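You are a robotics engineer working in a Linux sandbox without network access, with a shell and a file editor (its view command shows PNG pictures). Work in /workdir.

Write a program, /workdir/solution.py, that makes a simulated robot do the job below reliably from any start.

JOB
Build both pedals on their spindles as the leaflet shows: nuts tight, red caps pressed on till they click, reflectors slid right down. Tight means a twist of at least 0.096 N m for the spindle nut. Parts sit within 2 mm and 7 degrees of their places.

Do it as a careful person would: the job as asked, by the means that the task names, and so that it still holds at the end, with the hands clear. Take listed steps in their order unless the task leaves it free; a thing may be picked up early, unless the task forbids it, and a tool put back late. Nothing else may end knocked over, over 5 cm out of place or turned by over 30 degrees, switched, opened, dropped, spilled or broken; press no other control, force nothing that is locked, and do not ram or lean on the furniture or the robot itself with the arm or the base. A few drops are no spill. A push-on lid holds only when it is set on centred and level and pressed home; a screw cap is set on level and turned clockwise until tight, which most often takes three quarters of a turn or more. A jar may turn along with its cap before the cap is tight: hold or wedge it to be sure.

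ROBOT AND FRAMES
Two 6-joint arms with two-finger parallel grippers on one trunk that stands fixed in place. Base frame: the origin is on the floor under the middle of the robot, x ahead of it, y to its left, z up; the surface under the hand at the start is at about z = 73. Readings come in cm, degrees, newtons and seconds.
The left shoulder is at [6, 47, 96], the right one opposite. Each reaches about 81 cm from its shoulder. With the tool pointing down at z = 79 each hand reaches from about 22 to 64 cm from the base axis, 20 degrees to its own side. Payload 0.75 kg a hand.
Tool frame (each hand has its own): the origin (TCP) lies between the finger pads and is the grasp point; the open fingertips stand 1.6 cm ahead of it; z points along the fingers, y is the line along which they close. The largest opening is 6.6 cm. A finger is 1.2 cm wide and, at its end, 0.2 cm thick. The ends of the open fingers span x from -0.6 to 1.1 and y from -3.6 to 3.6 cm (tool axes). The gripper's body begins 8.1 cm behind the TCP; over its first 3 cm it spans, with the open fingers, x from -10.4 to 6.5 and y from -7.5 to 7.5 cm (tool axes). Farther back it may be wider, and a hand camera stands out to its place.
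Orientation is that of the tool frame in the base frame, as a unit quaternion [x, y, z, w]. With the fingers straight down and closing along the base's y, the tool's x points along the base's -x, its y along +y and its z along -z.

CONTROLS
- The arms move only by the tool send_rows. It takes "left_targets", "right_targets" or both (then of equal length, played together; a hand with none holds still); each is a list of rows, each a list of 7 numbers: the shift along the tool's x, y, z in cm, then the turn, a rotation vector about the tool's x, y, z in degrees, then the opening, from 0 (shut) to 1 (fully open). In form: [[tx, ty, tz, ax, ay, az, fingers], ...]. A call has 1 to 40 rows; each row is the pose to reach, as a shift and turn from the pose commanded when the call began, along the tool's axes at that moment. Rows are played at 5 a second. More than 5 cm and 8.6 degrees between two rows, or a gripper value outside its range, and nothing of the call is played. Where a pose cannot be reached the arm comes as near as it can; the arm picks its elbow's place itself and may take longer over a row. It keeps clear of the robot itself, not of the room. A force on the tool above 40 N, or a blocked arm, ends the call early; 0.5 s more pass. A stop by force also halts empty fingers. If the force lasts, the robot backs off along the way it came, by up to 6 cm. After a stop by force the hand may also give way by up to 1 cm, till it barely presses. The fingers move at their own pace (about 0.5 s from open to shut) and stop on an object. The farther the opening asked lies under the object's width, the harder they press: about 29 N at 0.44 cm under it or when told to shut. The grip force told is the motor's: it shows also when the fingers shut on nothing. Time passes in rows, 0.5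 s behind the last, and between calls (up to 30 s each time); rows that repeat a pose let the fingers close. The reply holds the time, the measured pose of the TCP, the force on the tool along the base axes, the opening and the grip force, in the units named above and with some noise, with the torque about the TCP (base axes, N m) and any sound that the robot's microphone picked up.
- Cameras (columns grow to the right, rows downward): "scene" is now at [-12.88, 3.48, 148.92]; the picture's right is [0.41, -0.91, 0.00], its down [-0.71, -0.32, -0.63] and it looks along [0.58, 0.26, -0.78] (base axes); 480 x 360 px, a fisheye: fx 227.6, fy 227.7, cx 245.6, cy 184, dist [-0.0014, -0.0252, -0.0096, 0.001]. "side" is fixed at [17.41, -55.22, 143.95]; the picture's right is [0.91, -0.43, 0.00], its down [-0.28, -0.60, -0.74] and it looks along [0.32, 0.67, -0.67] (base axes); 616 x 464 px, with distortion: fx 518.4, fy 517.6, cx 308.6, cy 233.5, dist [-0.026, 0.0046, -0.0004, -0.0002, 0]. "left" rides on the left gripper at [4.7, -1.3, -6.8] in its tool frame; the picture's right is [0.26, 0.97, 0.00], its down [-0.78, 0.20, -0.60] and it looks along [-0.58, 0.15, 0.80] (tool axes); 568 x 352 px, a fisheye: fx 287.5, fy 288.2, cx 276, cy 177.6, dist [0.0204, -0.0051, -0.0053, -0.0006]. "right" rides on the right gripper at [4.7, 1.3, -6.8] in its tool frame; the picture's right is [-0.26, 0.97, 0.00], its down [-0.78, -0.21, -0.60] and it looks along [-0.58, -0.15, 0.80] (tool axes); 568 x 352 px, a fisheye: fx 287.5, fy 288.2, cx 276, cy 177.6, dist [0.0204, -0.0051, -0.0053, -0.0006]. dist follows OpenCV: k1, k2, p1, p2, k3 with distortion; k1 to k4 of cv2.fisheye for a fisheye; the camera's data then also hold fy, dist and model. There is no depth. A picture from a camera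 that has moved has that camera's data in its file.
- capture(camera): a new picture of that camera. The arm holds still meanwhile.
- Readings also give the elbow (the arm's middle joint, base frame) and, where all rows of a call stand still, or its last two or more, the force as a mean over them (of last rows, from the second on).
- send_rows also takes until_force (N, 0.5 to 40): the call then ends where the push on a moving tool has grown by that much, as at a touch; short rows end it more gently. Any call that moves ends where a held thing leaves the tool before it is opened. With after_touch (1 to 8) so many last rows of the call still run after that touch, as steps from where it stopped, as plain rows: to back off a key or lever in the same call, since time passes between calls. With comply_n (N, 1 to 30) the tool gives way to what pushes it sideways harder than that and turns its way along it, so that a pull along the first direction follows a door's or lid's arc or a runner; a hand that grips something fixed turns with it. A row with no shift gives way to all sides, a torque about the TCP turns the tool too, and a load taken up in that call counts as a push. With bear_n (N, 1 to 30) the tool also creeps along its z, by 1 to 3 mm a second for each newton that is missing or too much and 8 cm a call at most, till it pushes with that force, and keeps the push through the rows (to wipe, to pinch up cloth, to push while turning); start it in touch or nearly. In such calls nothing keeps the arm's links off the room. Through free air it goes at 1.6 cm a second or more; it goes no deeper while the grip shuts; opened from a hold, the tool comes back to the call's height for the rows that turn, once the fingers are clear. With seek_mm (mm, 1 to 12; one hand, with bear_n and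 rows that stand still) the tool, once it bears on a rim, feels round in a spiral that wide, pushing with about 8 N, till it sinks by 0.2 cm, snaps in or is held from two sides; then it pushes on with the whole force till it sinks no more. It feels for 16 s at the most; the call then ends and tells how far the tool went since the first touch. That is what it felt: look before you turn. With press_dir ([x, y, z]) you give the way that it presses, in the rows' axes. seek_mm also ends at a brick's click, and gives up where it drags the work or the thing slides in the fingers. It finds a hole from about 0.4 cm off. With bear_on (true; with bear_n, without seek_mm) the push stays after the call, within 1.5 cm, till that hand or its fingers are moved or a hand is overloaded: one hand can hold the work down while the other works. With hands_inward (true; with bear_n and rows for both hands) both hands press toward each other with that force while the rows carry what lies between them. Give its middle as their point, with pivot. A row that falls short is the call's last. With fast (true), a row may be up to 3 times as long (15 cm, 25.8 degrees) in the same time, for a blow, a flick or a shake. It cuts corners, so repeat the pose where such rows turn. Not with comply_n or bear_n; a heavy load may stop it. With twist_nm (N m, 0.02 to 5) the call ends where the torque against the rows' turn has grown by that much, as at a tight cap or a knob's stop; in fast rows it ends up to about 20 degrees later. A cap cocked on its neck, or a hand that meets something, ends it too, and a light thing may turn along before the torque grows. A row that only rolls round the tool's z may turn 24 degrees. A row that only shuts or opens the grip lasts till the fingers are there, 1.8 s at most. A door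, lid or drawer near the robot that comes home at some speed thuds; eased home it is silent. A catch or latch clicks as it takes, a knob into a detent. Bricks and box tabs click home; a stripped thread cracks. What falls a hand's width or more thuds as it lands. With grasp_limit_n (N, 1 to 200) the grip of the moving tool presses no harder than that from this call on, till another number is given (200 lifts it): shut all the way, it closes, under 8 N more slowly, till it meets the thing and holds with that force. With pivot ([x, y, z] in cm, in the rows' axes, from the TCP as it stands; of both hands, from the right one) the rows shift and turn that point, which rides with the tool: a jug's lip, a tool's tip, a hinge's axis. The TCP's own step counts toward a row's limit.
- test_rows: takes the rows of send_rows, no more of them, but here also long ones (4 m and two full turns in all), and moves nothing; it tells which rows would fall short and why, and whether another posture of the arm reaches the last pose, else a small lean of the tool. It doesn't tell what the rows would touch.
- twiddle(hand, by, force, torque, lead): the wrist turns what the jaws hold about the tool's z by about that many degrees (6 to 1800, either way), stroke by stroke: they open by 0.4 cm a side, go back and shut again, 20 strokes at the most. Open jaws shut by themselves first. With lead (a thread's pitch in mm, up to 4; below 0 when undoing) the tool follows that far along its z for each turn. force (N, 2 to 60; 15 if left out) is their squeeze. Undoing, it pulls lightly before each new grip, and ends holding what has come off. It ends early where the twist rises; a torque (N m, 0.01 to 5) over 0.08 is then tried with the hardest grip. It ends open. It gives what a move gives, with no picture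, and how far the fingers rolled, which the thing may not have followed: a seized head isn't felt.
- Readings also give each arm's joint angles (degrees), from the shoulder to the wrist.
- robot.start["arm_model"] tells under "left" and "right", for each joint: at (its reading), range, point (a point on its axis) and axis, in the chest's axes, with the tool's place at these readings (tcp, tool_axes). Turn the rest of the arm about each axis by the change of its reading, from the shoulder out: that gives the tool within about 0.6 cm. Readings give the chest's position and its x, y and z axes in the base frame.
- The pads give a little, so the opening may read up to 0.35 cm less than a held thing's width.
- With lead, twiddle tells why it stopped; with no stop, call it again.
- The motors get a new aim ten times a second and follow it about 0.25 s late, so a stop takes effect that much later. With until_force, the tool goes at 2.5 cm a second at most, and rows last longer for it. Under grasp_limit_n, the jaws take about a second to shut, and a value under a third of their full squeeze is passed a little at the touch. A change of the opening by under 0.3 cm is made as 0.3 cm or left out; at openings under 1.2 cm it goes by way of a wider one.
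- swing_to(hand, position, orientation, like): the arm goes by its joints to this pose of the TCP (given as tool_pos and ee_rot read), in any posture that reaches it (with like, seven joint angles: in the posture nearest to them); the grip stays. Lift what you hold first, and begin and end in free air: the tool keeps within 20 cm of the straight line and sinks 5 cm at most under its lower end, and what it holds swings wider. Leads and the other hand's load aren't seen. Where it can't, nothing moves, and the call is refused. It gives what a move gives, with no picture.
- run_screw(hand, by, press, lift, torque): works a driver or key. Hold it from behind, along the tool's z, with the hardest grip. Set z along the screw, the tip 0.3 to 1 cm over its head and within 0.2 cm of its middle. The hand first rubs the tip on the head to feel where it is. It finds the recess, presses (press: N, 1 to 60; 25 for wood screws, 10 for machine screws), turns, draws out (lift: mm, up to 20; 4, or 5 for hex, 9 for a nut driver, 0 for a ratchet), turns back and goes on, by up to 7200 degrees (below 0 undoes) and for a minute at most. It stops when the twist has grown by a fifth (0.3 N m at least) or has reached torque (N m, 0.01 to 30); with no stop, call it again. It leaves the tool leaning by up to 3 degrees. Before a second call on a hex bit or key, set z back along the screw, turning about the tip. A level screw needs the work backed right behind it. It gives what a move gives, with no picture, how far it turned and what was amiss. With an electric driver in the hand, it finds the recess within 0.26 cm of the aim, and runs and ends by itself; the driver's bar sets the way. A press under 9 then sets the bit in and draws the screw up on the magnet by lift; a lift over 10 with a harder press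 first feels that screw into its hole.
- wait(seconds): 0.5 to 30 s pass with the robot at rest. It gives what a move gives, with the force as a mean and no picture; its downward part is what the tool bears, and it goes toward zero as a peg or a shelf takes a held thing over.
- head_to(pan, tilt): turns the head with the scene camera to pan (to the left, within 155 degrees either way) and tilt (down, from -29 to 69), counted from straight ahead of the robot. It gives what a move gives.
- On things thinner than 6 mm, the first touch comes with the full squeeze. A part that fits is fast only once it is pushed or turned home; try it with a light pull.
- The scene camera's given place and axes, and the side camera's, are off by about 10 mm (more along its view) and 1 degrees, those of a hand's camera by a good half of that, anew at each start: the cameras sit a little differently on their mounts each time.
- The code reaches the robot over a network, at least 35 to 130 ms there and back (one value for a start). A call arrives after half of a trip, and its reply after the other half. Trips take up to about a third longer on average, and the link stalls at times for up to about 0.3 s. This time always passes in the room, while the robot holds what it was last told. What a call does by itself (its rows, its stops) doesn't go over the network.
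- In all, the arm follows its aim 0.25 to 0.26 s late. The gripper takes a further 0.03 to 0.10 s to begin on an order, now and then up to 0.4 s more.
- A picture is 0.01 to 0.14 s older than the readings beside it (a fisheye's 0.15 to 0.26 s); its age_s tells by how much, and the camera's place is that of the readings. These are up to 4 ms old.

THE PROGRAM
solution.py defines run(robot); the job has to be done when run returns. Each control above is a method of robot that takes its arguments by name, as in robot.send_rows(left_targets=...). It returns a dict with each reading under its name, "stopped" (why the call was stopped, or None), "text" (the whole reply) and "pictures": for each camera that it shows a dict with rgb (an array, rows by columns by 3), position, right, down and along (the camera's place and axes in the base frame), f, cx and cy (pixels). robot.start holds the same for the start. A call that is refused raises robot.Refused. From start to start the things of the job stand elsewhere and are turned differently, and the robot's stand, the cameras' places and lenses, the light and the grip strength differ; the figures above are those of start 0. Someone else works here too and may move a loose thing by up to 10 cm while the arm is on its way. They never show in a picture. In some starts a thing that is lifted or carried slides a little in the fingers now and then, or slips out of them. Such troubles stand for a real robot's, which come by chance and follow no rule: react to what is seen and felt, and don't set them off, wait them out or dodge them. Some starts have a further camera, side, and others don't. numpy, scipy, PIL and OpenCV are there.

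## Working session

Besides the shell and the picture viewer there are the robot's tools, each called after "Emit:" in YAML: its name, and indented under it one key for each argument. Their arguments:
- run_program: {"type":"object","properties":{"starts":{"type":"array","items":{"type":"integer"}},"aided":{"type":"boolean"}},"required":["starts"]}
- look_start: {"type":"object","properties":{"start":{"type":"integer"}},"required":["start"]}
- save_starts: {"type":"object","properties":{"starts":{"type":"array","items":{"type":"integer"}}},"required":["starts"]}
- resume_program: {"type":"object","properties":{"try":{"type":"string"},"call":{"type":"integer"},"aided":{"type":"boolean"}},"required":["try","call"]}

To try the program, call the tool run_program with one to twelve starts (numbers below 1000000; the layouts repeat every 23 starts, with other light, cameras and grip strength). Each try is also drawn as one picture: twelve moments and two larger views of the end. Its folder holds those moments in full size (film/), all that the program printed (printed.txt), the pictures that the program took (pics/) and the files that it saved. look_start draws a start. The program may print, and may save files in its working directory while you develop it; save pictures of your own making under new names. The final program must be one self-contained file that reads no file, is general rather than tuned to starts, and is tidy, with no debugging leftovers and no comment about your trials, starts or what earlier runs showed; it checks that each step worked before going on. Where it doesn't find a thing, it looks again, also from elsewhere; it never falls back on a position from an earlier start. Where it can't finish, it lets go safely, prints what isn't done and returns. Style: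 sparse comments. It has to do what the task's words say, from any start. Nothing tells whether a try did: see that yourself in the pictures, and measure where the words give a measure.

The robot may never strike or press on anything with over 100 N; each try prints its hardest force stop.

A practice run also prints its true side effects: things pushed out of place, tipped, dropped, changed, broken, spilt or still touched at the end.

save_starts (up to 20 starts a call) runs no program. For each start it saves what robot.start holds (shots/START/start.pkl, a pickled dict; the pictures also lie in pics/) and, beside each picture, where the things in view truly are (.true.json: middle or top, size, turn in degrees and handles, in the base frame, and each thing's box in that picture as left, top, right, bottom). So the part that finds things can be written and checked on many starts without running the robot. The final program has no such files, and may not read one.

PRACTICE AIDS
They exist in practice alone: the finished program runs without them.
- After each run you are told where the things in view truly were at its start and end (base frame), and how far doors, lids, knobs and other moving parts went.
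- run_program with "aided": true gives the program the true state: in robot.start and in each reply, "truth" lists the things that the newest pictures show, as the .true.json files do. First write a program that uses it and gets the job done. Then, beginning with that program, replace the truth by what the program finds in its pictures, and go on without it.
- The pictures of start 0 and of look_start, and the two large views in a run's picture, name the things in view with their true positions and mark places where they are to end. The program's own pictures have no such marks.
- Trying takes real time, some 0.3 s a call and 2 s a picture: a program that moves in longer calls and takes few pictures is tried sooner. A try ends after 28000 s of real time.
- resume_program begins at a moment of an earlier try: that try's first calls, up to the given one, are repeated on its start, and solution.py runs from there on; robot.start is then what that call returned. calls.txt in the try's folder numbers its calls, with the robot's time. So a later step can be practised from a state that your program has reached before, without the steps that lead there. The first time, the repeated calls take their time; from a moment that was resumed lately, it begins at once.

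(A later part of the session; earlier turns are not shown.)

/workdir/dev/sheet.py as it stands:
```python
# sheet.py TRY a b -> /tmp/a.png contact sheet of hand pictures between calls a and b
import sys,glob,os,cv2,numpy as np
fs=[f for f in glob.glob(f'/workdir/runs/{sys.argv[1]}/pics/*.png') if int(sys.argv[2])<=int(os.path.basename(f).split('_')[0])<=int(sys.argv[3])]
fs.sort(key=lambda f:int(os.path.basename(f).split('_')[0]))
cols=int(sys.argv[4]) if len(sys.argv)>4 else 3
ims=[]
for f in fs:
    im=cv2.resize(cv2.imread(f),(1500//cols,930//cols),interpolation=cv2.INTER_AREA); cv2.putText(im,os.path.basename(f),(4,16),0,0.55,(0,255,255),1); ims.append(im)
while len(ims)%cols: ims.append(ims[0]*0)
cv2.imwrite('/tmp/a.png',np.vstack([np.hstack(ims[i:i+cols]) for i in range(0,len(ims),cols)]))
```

Emit:
run_program:
  starts: [312,313,314,315,316,317]

```text
start 312: the program ran to its end; ended at 1864 s after 1283 calls; force stops 0; side effects: none; picture: runs/065_start312/film.png
truly, at the start (base frame, cm): pedal body middle [68.7, 17.7, 77.7], turned -122.0 degrees; pedal bearing middle [55.5, 21.0, 75.3], turned -90.0 degrees; amber reflector middle [54.5, 29.0, 77.0], turned -90.0 degrees; amber reflector middle [54.5, 34.5, 77.0], turned -90.0 degrees; pedal body middle [68.3, -15.1, 77.7], turned -53.0 degrees; pedal bearing middle [55.5, -12.0, 75.3], turned -90.0 degrees; amber reflector middle [54.5, -20.0, 77.0], turned -90.0 degrees; amber reflector middle [54.5, -25.5, 77.0], turned -90.0 degrees; spindle nut middle [37.1, 22.2, 73.4], turned -29.0 degrees; dust cap middle [49.0, 26.4, 75.3], turned -30.0 degrees; spindle nut middle [44.4, -15.3, 74.6], turned 149.0 degrees; dust cap middle [37.6, -17.6, 74.1], turned 125.0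 degrees; blue nipple driver middle [36.2, 54.0, 79.6], turned -90.0 degrees; pedal holder middle [58.5, 4.5, 79.6], turned -90.0 degrees; pedal parts board middle [56.5, 4.5, 74.7], turned -90.0 degrees; rim plug middle [25.3, 52.6, 75.2], turned -90.0 degrees
truly, at the end (base frame, cm): pedal body middle [58.4, 10.4, 80.3], turned 89.0 degrees; pedal bearing middle [58.4, 10.4, 83.7], turned -111.0 degrees; amber reflector middle [58.4, 14.3, 80.3], turned -91.0 degrees; amber reflector middle [58.3, 6.5, 80.3], turned -91.0 degrees; pedal body middle [58.1, -1.9, 80.3], turned -61.0 degrees; pedal bearing middle [58.1, -2.0, 83.7], turned -113.0 degrees; amber reflector middle [59.9, -5.4, 80.3], turned -61.0 degrees; amber reflector middle [56.2, 1.5, 80.3], turned -61.0 degrees; spindle nut middle [58.4, 10.4, 84.4], turned 177.0 degrees; dust cap middle [58.4, 10.4, 84.3], turned 126.0 degrees; spindle nut middle [58.1, -2.0, 84.4], turned 172.0 degrees; dust cap middle [58.1, -1.9, 84.3], turned 25.0 degrees; blue nipple driver middle [36.2, 54.0, 79.6], turned -90.0 degrees; rim plug middle [25.3, 52.6, 75.2], turned -90.0 degrees; rim plug middle [21.7, 52.6, 75.2], turned -90.0 degrees; driver holder middle [36.0, 54.0, 75.3], turned -90.0 degrees
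Both pedals are built.

start 313: the program ran to its end; ended at 1972 s after 1406 calls; force stops 0; side effects: none; picture: runs/065_start313/film.png
truly, at the start (base frame, cm): pedal body middle [60.4, 16.3, 77.7], turned 100.0 degrees; pedal bearing middle [55.5, 11.0, 75.3], turned -90.0 degrees; amber reflector middle [54.5, 19.0, 77.0], turned -90.0 degrees; amber reflector middle [54.5, 24.5, 77.0], turned -90.0 degrees; pedal body middle [55.2, -26.4, 77.7], turned -174.0 degrees; pedal bearing middle [55.5, -22.0, 75.3], turned -90.0 degrees; amber reflector middle [54.5, -30.0, 77.0], turned -90.0 degrees; amber reflector middle [54.5, -35.5, 77.0], turned -90.0 degrees; spindle nut middle [48.6, 11.1, 74.6], turned -7.0 degrees; dust cap middle [36.5, 14.1, 74.1], turned 97.0 degrees; spindle nut middle [42.6, -21.5, 74.6], turned -100.0 degrees; dust cap middle [38.4, -24.8, 74.1], turned -9.0 degrees; blue nipple driver middle [36.2, 44.0, 79.6], turned -90.0 degrees; rim plug middle [25.3, 42.6, 75.2], turned -90.0 degrees; driver holder middle [36.0, 44.0, 75.3], turned -90.0 degrees; rim plug middle [21.7, 42.6, 75.2], turned -90.0 degrees
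truly, at the end (base frame, cm): pedal body middle [58.5, 0.9, 80.3], turned 88.0 degrees; pedal bearing middle [58.5, 0.9, 83.7], turned -102.0 degrees; amber reflector middle [58.7, 4.8, 80.3], turned -92.0 degrees; amber reflector middle [58.4, -3.0, 80.3], turned -92.0 degrees; pedal body middle [58.3, -11.5, 80.3], turned -91.0 degrees; pedal bearing middle [58.3, -11.5, 83.7], turned -68.0 degrees; amber reflector middle [58.3, -15.4, 80.3], turned -91.0 degrees; amber reflector middle [58.3, -7.6, 80.3], turned 89.0 degrees; spindle nut middle [58.5, 0.9, 84.4], turned -43.0 degrees; dust cap middle [58.5, 0.9, 84.3], turned -9.0 degrees; spindle nut middle [58.3, -11.5, 84.4], turned 126.0 degrees; dust cap middle [58.3, -11.5, 84.3], turned -132.0 degrees; blue nipple driver middle [36.2, 44.0, 79.6], turned -90.0 degrees; rim plug middle [25.3, 42.6, 75.2], turned -90.0 degrees; rim plug middle [21.7, 42.6, 75.2], turned -90.0 degrees; rim plug middle [25.3, 46.2, 75.2], turned -90.0 degrees
Both pedals are built.

start 314: the program ran to its end; ended at 1742 s after 1215 calls; force stops 0; side effects: none; picture: runs/065_start314/film.png
truly, at the start (base frame, cm): pedal body middle [62.5, 12.7, 77.7], turned 21.0 degrees; pedal bearing middle [55.5, 11.0, 75.3], turned -90.0 degrees; amber reflector middle [54.5, 19.0, 77.0], turned -90.0 degrees; amber reflector middle [54.5, 24.5, 77.0], turned -90.0 degrees; pedal body middle [63.2, -24.3, 77.7], turned 87.0 degrees; pedal bearing middle [55.5, -22.0, 75.3], turned -90.0 degrees; amber reflector middle [54.5, -30.0, 77.0], turned -90.0 degrees; amber reflector middle [54.5, -35.5, 77.0], turned -90.0 degrees; spindle nut middle [47.6, 1.0, 74.6], turned -59.0 degrees; dust cap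 middle [36.5, 16.5, 74.1], turned -105.0 degrees; spindle nut middle [44.7, -21.4, 74.6], turned -11.0 degrees; dust cap middle [38.1, -26.8, 74.1], turned -45.0 degrees; blue nipple driver middle [36.2, 44.0, 79.6], turned -90.0 degrees; driver holder middle [36.0, 44.0, 75.3], turned -90.0 degrees; rim plug middle [25.3, 42.6, 75.2], turned -90.0 degrees; rim plug middle [21.7, 42.6, 75.2], turned -90.0 degrees
truly, at the end (base frame, cm): pedal body middle [58.7, 0.9, 80.3], turned 88.0 degrees; pedal bearing middle [58.7, 1.0, 83.7], turned -63.0 degrees; amber reflector middle [58.8, 4.9, 80.3], turned -92.0 degrees; amber reflector middle [58.6, -3.0, 80.3], turned -92.0 degrees; pedal body middle [58.3, -11.5, 80.3], turned 88.0 degrees; pedal bearing middle [58.3, -11.5, 83.7], turned -89.0 degrees; amber reflector middle [58.2, -15.3, 80.3], turned -92.0 degrees; amber reflector middle [58.4, -7.6, 80.3], turned 88.0 degrees; spindle nut middle [58.7, 0.9, 84.4], turned -88.0 degrees; dust cap middle [58.7, 0.9, 84.3], turned 122.0 degrees; spindle nut middle [58.3, -11.4, 84.4], turned 159.0 degrees; dust cap middle [58.3, -11.5, 84.3], turned 136.0 degrees; blue nipple driver middle [36.2, 44.0, 79.6], turned -90.0 degrees; rim plug middle [25.3, 42.6, 75.2], turned -90.0 degrees; rim plug middle [21.7, 42.6, 75.2], turned -90.0 degrees; rim plug middle [25.3, 46.2, 75.2], turned -90.0 degrees
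Both pedals are built.

start 315: the program ran to its end; ended at 1819 s after 1291 calls; force stops 0; side effects: none; picture: runs/065_start315/film.png
truly, at the start (base frame, cm): pedal body middle [69.4, 16.6, 77.7], turned -72.0 degrees; pedal bearing middle [55.5, 21.0, 75.3], turned -90.0 degrees; amber reflector middle [54.5, 29.0, 77.0], turned -90.0 degrees; amber reflector middle [54.5, 34.5, 77.0], turned -90.0 degrees; pedal body middle [65.5, -12.4, 77.7], turned -2.0 degrees; pedal bearing middle [55.5, -12.0, 75.3], turned -90.0 degrees; amber reflector middle [54.5, -20.0, 77.0], turned -90.0 degrees; amber reflector middle [54.5, -25.5, 77.0], turned -90.0 degrees; spindle nut middle [35.4, 20.4, 73.4], turned 58.0 degrees; dust cap middle [41.9, 23.7, 75.3], turned 140.0 degrees; spindle nut middle [34.9, -6.2, 73.4], turned -101.0 degrees; dust cap middle [46.5, -20.0, 75.3], turned -90.0 degrees; blue nipple driver middle [36.2, 54.0, 79.6], turned -90.0 degrees; driver holder middle [36.0, 54.0, 75.3], turned -90.0 degrees; pedal parts board middle [56.5, 4.5, 74.7], turned -90.0 degrees; pedal holder middle [58.5, 4.5, 79.6], turned -90.0 degrees
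truly, at the end (base frame, cm): pedal body middle [58.3, 10.5, 80.3], turned 90.0 degrees; pedal bearing middle [58.3, 10.5, 83.7], turned -101.0 degrees; amber reflector middle [58.2, 14.4, 80.3], turned -90.0 degrees; amber reflector middle [58.3, 6.6, 80.3], turned -90.0 degrees; pedal body middle [58.5, -1.9, 80.3], turned 90.0 degrees; pedal bearing middle [58.5, -1.9, 83.7], turned -70.0 degrees; amber reflector middle [58.5, -5.8, 80.3], turned -90.0 degrees; amber reflector middle [58.5, 2.0, 80.3], turned -90.0 degrees; spindle nut middle [58.3, 10.5, 84.4], turned -118.0 degrees; dust cap middle [58.3, 10.5, 84.3], turned -57.0 degrees; spindle nut middle [58.5, -1.9, 84.4], turned -98.0 degrees; dust cap middle [58.5, -1.9, 84.3], turned -69.0 degrees; blue nipple driver middle [36.2, 54.0, 79.6], turned -90.0 degrees; rim plug middle [25.3, 52.6, 75.2], turned -90.0 degrees; rim plug middle [21.7, 52.6, 75.2], turned -90.0 degrees; driver holder middle [36.0, 54.0, 75.3], turned -90.0 degrees
Both pedals are built.

start 316: the program ran to its end; ended at 2099 s after 1427 calls; force stops 0; side effects: none; picture: runs/065_start316/film.png
truly, at the start (base frame, cm): pedal body middle [63.2, 8.8, 77.7], turned 1.0 degrees; pedal bearing middle [55.5, 11.0, 75.3], turned -90.0 degrees; amber reflector middle [54.5, 19.0, 77.0], turned -90.0 degrees; amber reflector middle [54.5, 24.5, 77.0], turned -90.0 degrees; pedal body middle [62.9, -23.3, 77.7], turned 29.0 degrees; pedal bearing middle [55.5, -22.0, 75.3], turned -90.0 degrees; amber reflector middle [54.5, -30.0, 77.0], turned -90.0 degrees; amber reflector middle [54.5, -35.5, 77.0], turned -90.0 degrees; spindle nut middle [48.3, 5.9, 74.6], turned -109.0 degrees; dust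 cap middle [36.4, 8.9, 74.1], turned -70.0 degrees; spindle nut middle [31.2, -22.5, 73.4], turned 37.0 degrees; dust cap middle [42.2, -28.4, 75.3], turned -80.0 degrees; blue nipple driver middle [36.2, 44.0, 79.6], turned -90.0 degrees; rim plug middle [25.3, 42.6, 75.2], turned -90.0 degrees; driver holder middle [36.0, 44.0, 75.3], turned -90.0 degrees; rim plug middle [21.7, 42.6, 75.2], turned -90.0 degrees
truly, at the end (base frame, cm): pedal body middle [58.5, 0.8, 80.3], turned -90.0 degrees; pedal bearing middle [58.5, 0.8, 83.7], turned -70.0 degrees; amber reflector middle [58.5, 4.6, 80.3], turned -90.0 degrees; amber reflector middle [58.5, -3.1, 80.3], turned -88.0 degrees; pedal body middle [58.5, -11.7, 80.3], turned 90.0 degrees; pedal bearing middle [58.5, -11.7, 83.7], turned -72.0 degrees; amber reflector middle [58.5, -15.5, 80.3], turned -90.0 degrees; amber reflector middle [58.5, -7.7, 80.3], turned -90.0 degrees; spindle nut middle [58.5, 0.8, 84.4], turned -104.0 degrees; dust cap middle [58.5, 0.8, 84.3], turned 129.0 degrees; spindle nut middle [58.5, -11.6, 84.4], turned -100.0 degrees; dust cap middle [58.5, -11.7, 84.3], turned 140.0 degrees; blue nipple driver middle [36.2, 44.0, 79.6], turned -90.0 degrees; driver holder middle [36.0, 44.0, 75.3], turned -90.0 degrees; plug rack middle [23.5, 48.0, 74.1], turned -90.0 degrees; front wheel middle [35.5, 69.5, 93.0], turned -90.0 degrees
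Trouble: stopped in row 3 (left hand): the held thing left the tool; the commanded pose is now the measured one
Both pedals are built.

start 317: the program ran to its end; ended at 1727 s after 1153 calls; force stops 0; side effects: none; picture: runs/065_start317/film.png
truly, at the start (base frame, cm): pedal body middle [64.4, 22.7, 77.7], turned 99.0 degrees; pedal bearing middle [55.5, 21.0, 75.3], turned -90.0 degrees; amber reflector middle [54.5, 29.0, 77.0], turned -90.0 degrees; amber reflector middle [54.5, 34.5, 77.0], turned -90.0 degrees; pedal body middle [69.9, 7.9, 77.7], turned -76.0 degrees; pedal bearing middle [55.5, -12.0, 75.3], turned -90.0 degrees; amber reflector middle [54.5, -20.0, 77.0], turned -90.0 degrees; amber reflector middle [54.5, -25.5, 77.0], turned -90.0 degrees; spindle nut middle [36.3, 15.3, 73.4], turned -110.0 degrees; dust cap middle [43.1, 27.1, 75.3], turned -169.0 degrees; spindle nut middle [46.4, -15.4, 74.6], turned 113.0 degrees; dust cap middle [39.5, -17.6, 74.1], turned 146.0 degrees; blue nipple driver middle [36.2, 54.0, 79.6], turned -90.0 degrees; pedal parts board middle [56.5, 4.5, 74.7], turned -90.0 degrees; pedal holder middle [58.5, 4.5, 79.6], turned -90.0 degrees; rim plug middle [25.3, 52.6, 75.2], turned -90.0 degrees
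truly, at the end (base frame, cm): pedal body middle [58.2, 10.4, 80.3], turned 91.0 degrees; pedal bearing middle [58.2, 10.4, 83.7], turned -140.0 degrees; amber reflector middle [58.1, 14.3, 80.3], turned -89.0 degrees; amber reflector middle [58.3, 6.5, 80.3], turned -89.0 degrees; pedal body middle [58.5, -2.0, 80.3], turned -88.0 degrees; pedal bearing middle [58.5, -2.0, 83.7], turned -116.0 degrees; amber reflector middle [58.6, -5.8, 80.3], turned -88.0 degrees; amber reflector middle [58.3, 2.0, 80.3], turned -88.0 degrees; spindle nut middle [58.2, 10.4, 84.4], turned 79.0 degrees; dust cap middle [58.2, 10.4, 84.3], turned -10.0 degrees; spindle nut middle [58.5, -2.0, 84.4], turned 85.0 degrees; dust cap middle [58.5, -2.0, 84.3], turned -8.0 degrees; blue nipple driver middle [36.2, 54.0, 79.6], turned -90.0 degrees; rim plug middle [25.3, 52.6, 75.2], turned -90.0 degrees; rim plug middle [21.7, 52.6, 75.2], turned -90.0 degrees; driver holder middle [36.0, 54.0, 75.3], turned -90.0 degrees
Both pedals are built.
```

```bash
cd /workdir; ls runs/065_start312/pics | sed 's/_.*\(.\)\.png/\1/' | sort -n | tr '\n' ' ' | tail -c 1100; python dev/sheet.py 065_start312 960 1300 7
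```

```text
on 975t 979_right.json 979t 982_right.json 982t 993_right.json 993t 1001_left.json 1001t 1004_left.json 1004t 1011_left.json 1011t 1016_left.json 1016t 1022_left.json 1022t 1032_left.json 1032t 1038_left.json 1038t 1062_left.json 1062t 1066_left.json 1066t 1069_left.json 1069t 1077_left.json 1077t 1085_left.json 1085t 1090_left.json 1090t 1098_left.json 1098t 1104_left.json 1104t 1119_left.json 1119t 1128_right.json 1128t 1131_right.json 1131t 1139_right.json 1139t 1147_right.json 1147t 1153_right.json 1153t 1156_right.json 1156t 1166_right.json 1166t 1183_right.json 1183t 1188_right.json 1188t 1191_right.json 1191t 1199_right.json 1199t 1210_right.json 1210t 1216_right.json 1216t 1226_right.json 1226t 1235_right.json 1235t 1276_right.json 1276t 1280_left.json 1280t 1283_left.json 1283t 1291_right.json 1291t 1294_right.json 1294t 1302_left.json 1302t 1304_right.json 1304t 1307_left.json 1307t 1309_right.json 1309t 1312_left.json 1312t 1314_right.json 1314t 1317_left.json 1317t 1319_right.json 1319t 1322_left.json 1322t 1325_right.json 1325t 1335_left.json 1335t 1344_right.json 1344t 
```

View /tmp/a.png

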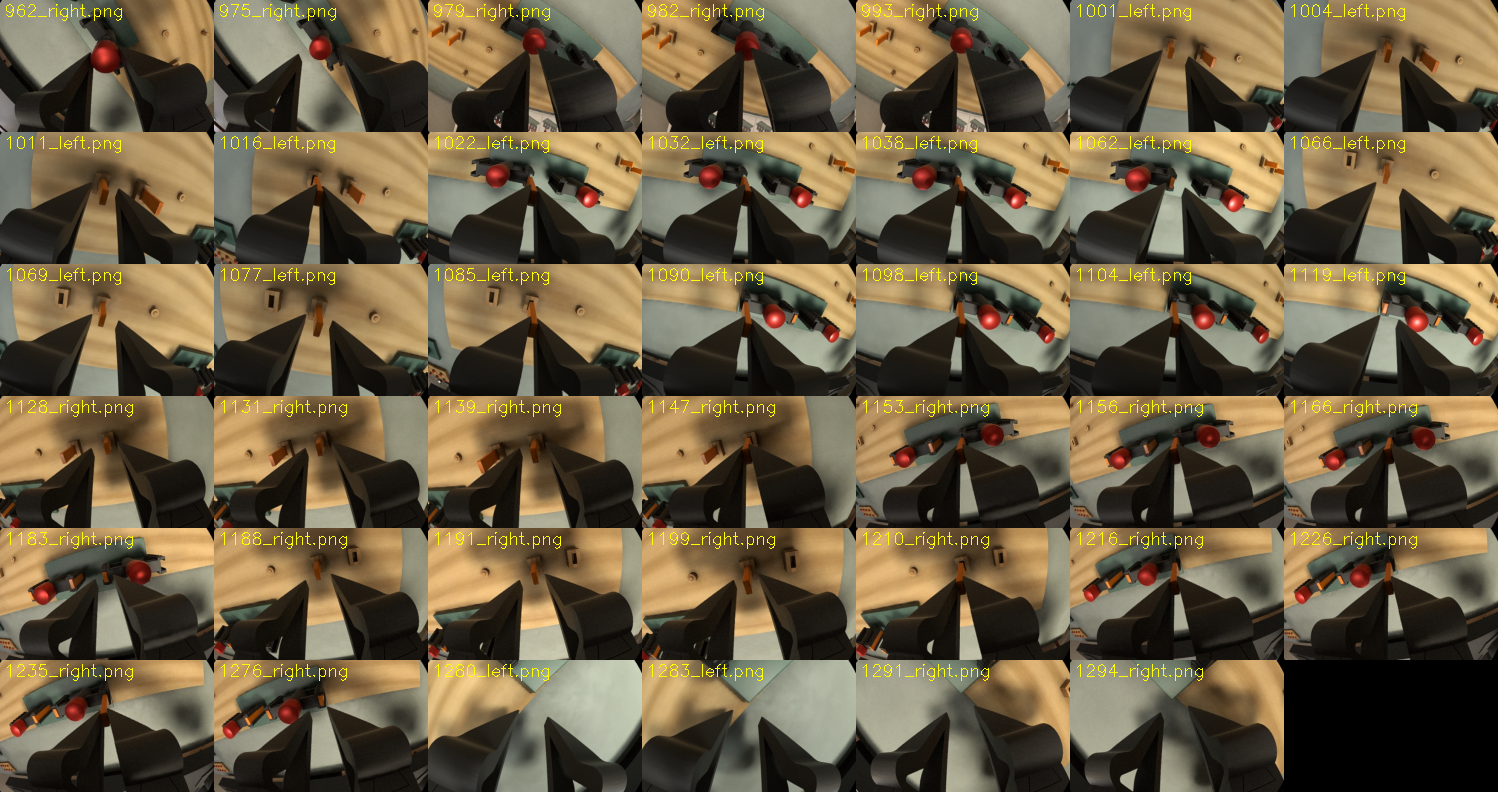

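```bash
cd /workdir; python dev/sheet.py 065_start312 690 995 6; sed -n 140,175p src/i_bench.py; cat src/g_filter.py | sed -n 1,109p
```

```text
        if before < GOOD and thing.parent in self.arms:
            ways.append((2.5, 0))
        for scale, turn in ways:
            thing.state = state @ pose(R=rz(turn))
            doubts = [(scale * spread, frame), ((0, 0, 0, 0, 0, 6 * (thing.kind == "body")), thing.pose)]
            support = self.try_fit(view, [thing], scene, max(0.6, before + 0.12), doubts)
            if support:
                return view.support.update(support)
        thing.state = state

    def try_fit(self, view, things, scene, least, doubts=(), start=None):
        """A fit that is taken back unless it reaches this support."""
        states, cover = [node.state for node in self.nodes], self.cover.copy()
        for doubt in doubts:
            self.loosen(things[0], *doubt)
        matches = self.fit(view, things, scene, start)
        agreeing = sum(m.support() * len(m.points) for m in matches)
        if least and agreeing < max(least * sum(len(m.points) for m in matches), 12):
            self.move(states, np.zeros(len(cover)))
            self.cover, view.pose = cover, view.camera.pose
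            return {}
        return {m.thing: m.support() for m in matches}

    def lock_on(self, view, things, scene):
        """The first fit for an arm, from several guesses at its errors."""
        random = np.random.default_rng(0)
        for attempt in range(12):
            start = random.multivariate_normal(np.zeros(len(self.cover)), self.cover, check_valid="ignore")
            support = self.try_fit(view, things, scene, 0.65, start=start * min(attempt, 1))
            if support:
                return support
        return {}

    def strays(self, view, kind):
        """Places where the view shows this kind's colour and no known thing explains it."""
        model = MODELS[kind]
GOOD = 0.42  # share of a thing's edges that have to agree


class Filter:
    """One Kalman filter over the arms' errors, the cameras' mounts and the poses of all things."""

    def __init__(self):
        self.nodes, self.cover = [], np.zeros((0, 0))

    def add(self, node, spread):
        node.slot = slice(len(self.cover), len(self.cover) + len(spread))
        self.nodes.append(node)
        self.cover = linalg.block_diag(self.cover, np.diag(np.square(spread)))
        return node

    def slopes(self, node):
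        """How the node's pose changes, in its own axes, with the whole state."""
        J = np.zeros((6, len(self.cover)))
        if node:
            J[:, node.slot] = node.slopes()
        return J + carried(node.state) @ self.slopes(node.parent) if node and node.parent else J

    def replace(self, thing, rows):
        F = np.eye(len(self.cover))
        F[thing.slot] = rows
        self.cover = F @ self.cover @ F.T

    def hand_over(self, thing, parent):
        """The thing stays where it is, but rides on another parent from now on."""
        rows = self.slopes(thing)
        thing.state, thing.parent = inv(parent.pose) @ thing.pose if parent else thing.pose, parent
        self.replace(thing, rows - carried(thing.state) @ self.slopes(parent))

    def place(self, thing, parent, state, spread):
        """Forgets where the thing was and puts it at a new pose on this parent."""
        thing.state, thing.parent = state, parent
        self.replace(thing, 0)
        self.loosen(thing, spread)

    def loosen(self, thing, spread, frame=None):
        """Adds doubt along and about the axes of a frame, by default the base's axes at the thing."""
        A = carried(inv(pose(thing.at) if frame is None else frame) @ thing.pose)
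        self.cover[thing.slot, thing.slot] += A @ np.diag(np.square(spread)) @ A.T

    def fade(self, arm):
        """What was learnt about the error at the tool fades as the arm moves on."""
        keep, spread = np.ones(len(self.cover)), np.zeros(len(self.cover))
        keep[arm.slot][12:], spread[arm.slot] = 0.97 * np.exp(-norm(arm.q - arm.seen_at) / 60), ARM_SPREAD
        self.cover = self.cover * np.outer(keep, keep) + np.diag((1 - keep ** 2) * spread ** 2)
        arm.correct(arm.state * keep[arm.slot], 0)
        arm.seen_at = arm.q

    def move(self, states, x):
        for node, state in zip(self.nodes, states):
            node.correct(state, x[node.slot])

    def in_view(self, view, things):
        """For each thing, how its pose in the camera changes with the whole state."""
        camera = self.slopes(view.camera)
        return [self.slopes(thing) - carried(inv(view.pose) @ thing.pose) @ camera for thing in things]

    def doubt(self, match, rows):
        """By how many pixels the edges of a match may be off."""
        match.search(2)
        points = match.points[::max(len(match.points) // 8, 1)]
        M = inv(match.view.pose) @ match.thing.pose
        steps = np.array([carried(pose(p))[:3] for p in points])
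        spread = np.sqrt(np.einsum("nij,jk,nik->n", steps, rows @ self.cover @ rows.T, steps))
        return np.mean(spread / norm(apply(M, points))) * match.view.f[0] * 0.7

    def fit(self, view, things, scene, start=None):
        """Fits the state to the edges of these things. Returns the matches; only good ones count."""
        states = [node.state for node in self.nodes]
        x = np.zeros(len(self.cover)) if start is None else start
        matches, spans, moved = [], None, np.inf
        for turn in itertools.count():
            if x.any():
                self.move(states, x)
            view.pose = view.camera.pose
            if moved > 2.5:
                matches = [m for m in (Match(view, thing, scene) for thing in things) if len(m.points) >= 6]
                rows, moved = self.in_view(view, [m.thing for m in matches]), 0
            if not matches:
                x = 0 * x
                break
            if spans is None:
                doubt = np.average([self.doubt(*pair) for pair in zip(matches, rows)],
                                   weights=[len(m.points) for m in matches])
                spans = [span for span in (45, 30, 20, 13, 8, 5) if span < 3.5 * doubt] + [4, 3, 3]
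            last = turn == len(spans) - 1
            for m in matches:
                m.search(spans[turn])
            used = [(m, A) for m, A in zip(matches, rows) if not last or m.support() > GOOD]
            J = np.vstack([m.slopes @ A for m, A in used] + [np.zeros((0, len(x)))])
            misses = np.concatenate([m.misses for m, _ in used] + [[]])
            weights = np.concatenate([np.full(len(m.misses), min(1, (10 + 0.06 * len(m.points)) / len(m.points)))
                                      for m, _ in used] + [[]])
            before = x
            x, information = solve(J, misses, weights, self.cover, x, spans[turn])
            if last:
                self.cover = np.linalg.solve(np.eye(len(x)) + self.cover @ information, self.cover)
                self.cover = (self.cover + self.cover.T) / 2
                break
            moved += np.abs(J @ (x - before)).max(initial=0)
        self.move(states, x)
        view.pose = view.camera.pose
        return matches
```

View /tmp/a.png

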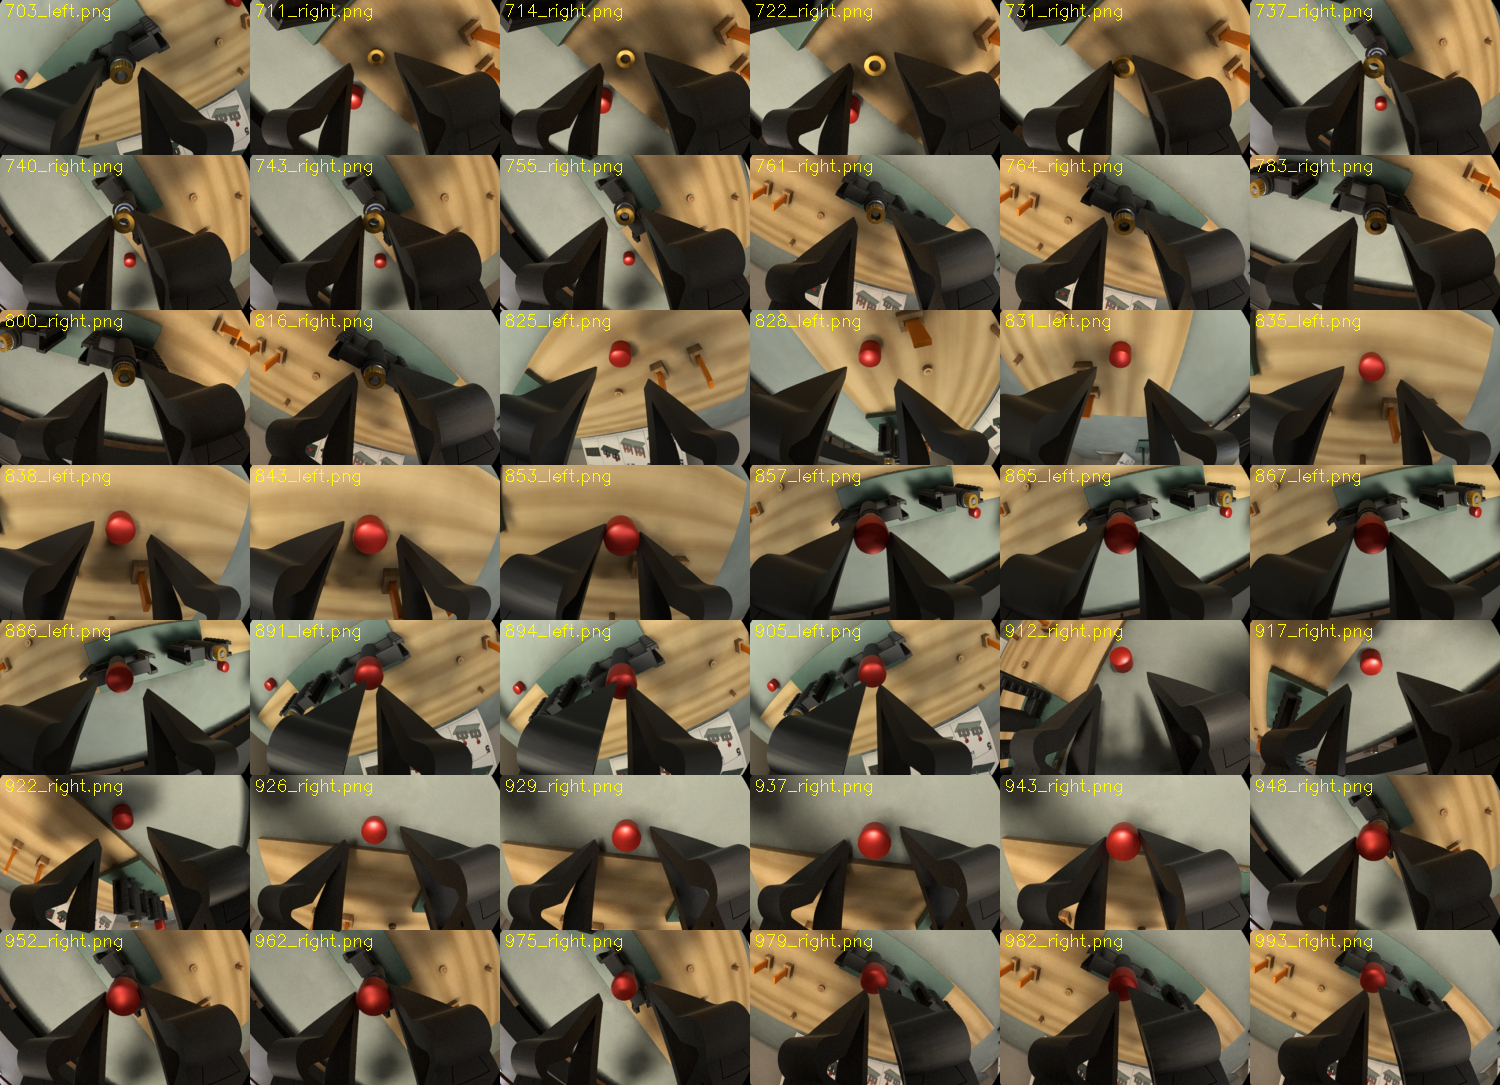

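```bash
cd /workdir; python - <<'E'
import cv2,numpy as np
ims=[]
for n in '761_right 816_right 886_left 755_right 948_right 975_right 979_right 993_right 1022_left'.split():
    im=cv2.imread(f'runs/065_start312/pics/{n}.png'); im=(255*(im/255)**.6).astype(np.uint8)[:260]; cv2.putText(im,n,(4,16),0,.55,(0,255,255),1); ims.append(im)
cv2.imwrite('/tmp/a.png',np.vstack([np.hstack(ims[i:i+3]) for i in (0,3,6)]))
E
```

```text
(no output)
```

View /tmp/a.png

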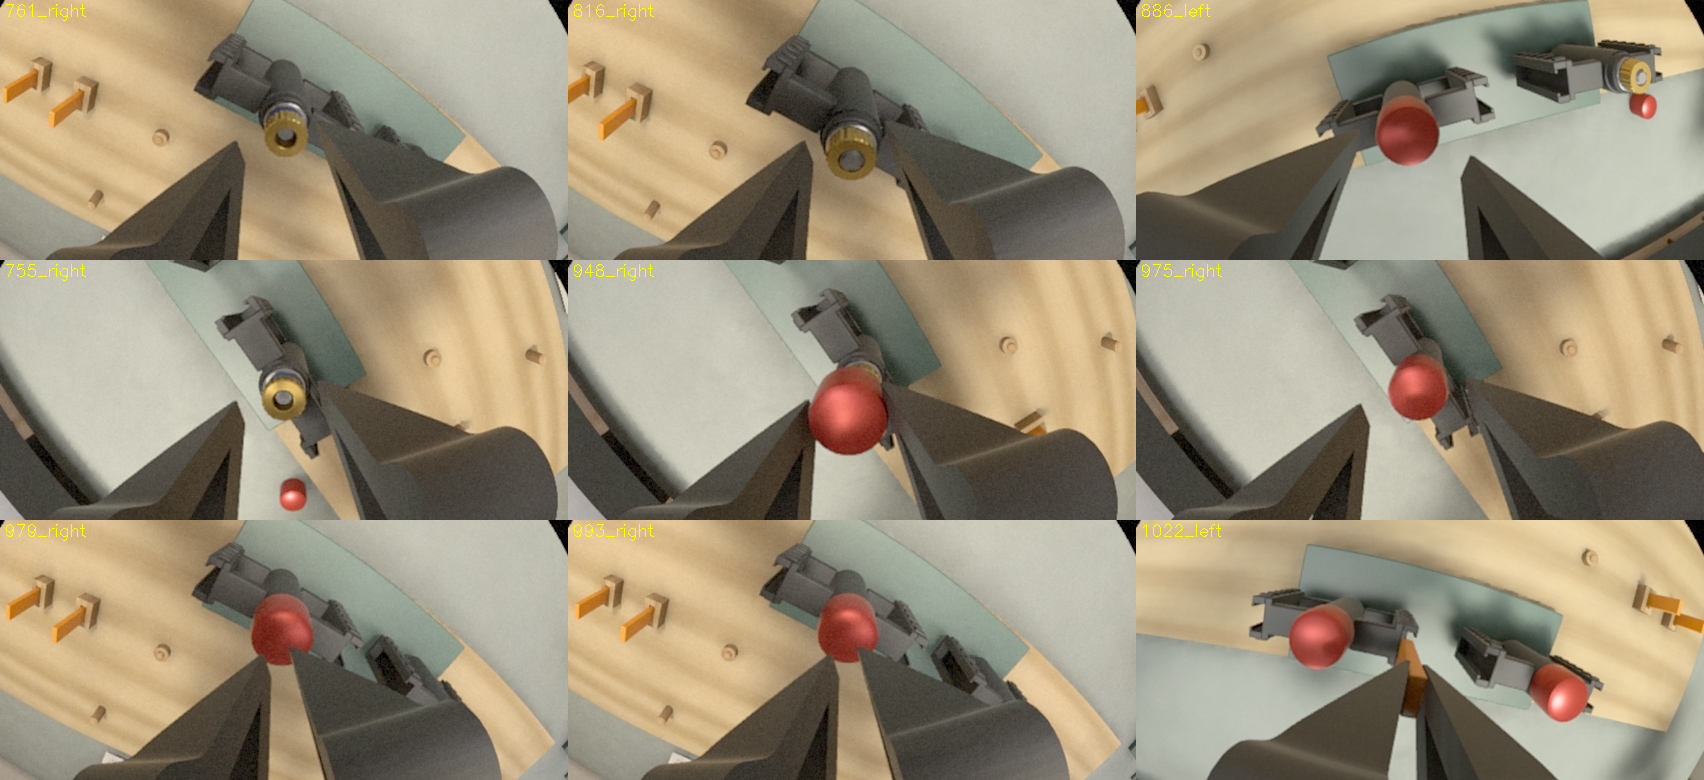

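```bash
cd /workdir; python - <<'E'
import cv2,numpy as np
ims=[]
for n in '1183_right 1235_right 1276_right 1294_right 1304_right 1319_right 1325_right 1335_left 1344_right'.split():
    im=cv2.imread(f'runs/065_start312/pics/{n}.png'); im=(255*(im/255)**.6).astype(np.uint8)[:260]; cv2.putText(im,n,(4,16),0,.55,(0,255,255),1); ims.append(im)
cv2.imwrite('/tmp/a.png',np.vstack([np.hstack(ims[i:i+3]) for i in (0,3,6)]))
E
tail -n 75 runs/065_start312/calls.txt | awk '{printf "%s %s %s; ",$1,$2,substr($4,1,4)}'
```

```text
1209 1747.6 send; 1210 1748.7 send; 1211 1749.5 send; 1212 1749.6 capt; 1213 1751.9 send; 1214 1752.7 swin; 1215 1753.5 send; 1216 1753.5 capt; 1217 1754.8 send; 1218 1755.6 send; 1219 1755.7 capt; 1220 1757.3 send; 1221 1758.1 send; 1222 1767.0 send; 1223 1768.6 send; 1224 1769.9 send; 1225 1770.9 swin; 1226 1770.9 capt; 1227 1772.2 send; 1228 1773.0 send; 1229 1773.1 capt; 1230 1774.7 send; 1231 1776.9 send; 1232 1777.7 send; 1233 1779.2 send; 1234 1780.8 send; 1235 1787.2 send; 1236 1788.0 send; 1237 1788.0 capt; 1238 1788.9 send; 1239 1789.0 capt; 1240 1791.1 send; 1241 1791.8 send; 1242 1791.9 capt; 1243 1792.8 send; 1244 1792.9 capt; 1245 1795.1 send; 1246 1795.9 send; 1247 1795.9 capt; 1248 1796.8 send; 1249 1796.9 capt; 1250 1798.9 send; 1251 1799.7 send; 1252 1799.8 capt; 1253 1800.7 send; 1254 1800.7 capt; 1255 1802.3 send; 1256 1803.0 send; 1257 1803.1 capt; 1258 1804.5 send; 1259 1805.3 send; 1260 1805.4 capt; 1261 1808.0 send; 1262 1808.8 send; 1263 1809.6 swin; 1264 1812.4 send; 1265 1813.2 send; 1266 1814.0 swin; 1267 1822.6 send; 1268 1825.0 send; 1269 1825.8 swin; 1270 1825.8 capt; 1271 1834.6 send; 1272 1836.9 send; 1273 1837.7 send; 1274 1838.5 swin; 1275 1847.2 send; 1276 1849.6 send; 1277 1850.3 swin; 1278 1851.1 send; 1279 1851.2 capt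; 1280 1859.9 send; 1281 1862.2 send; 1282 1863.0 send; 1283 1863.8 swin; 
```

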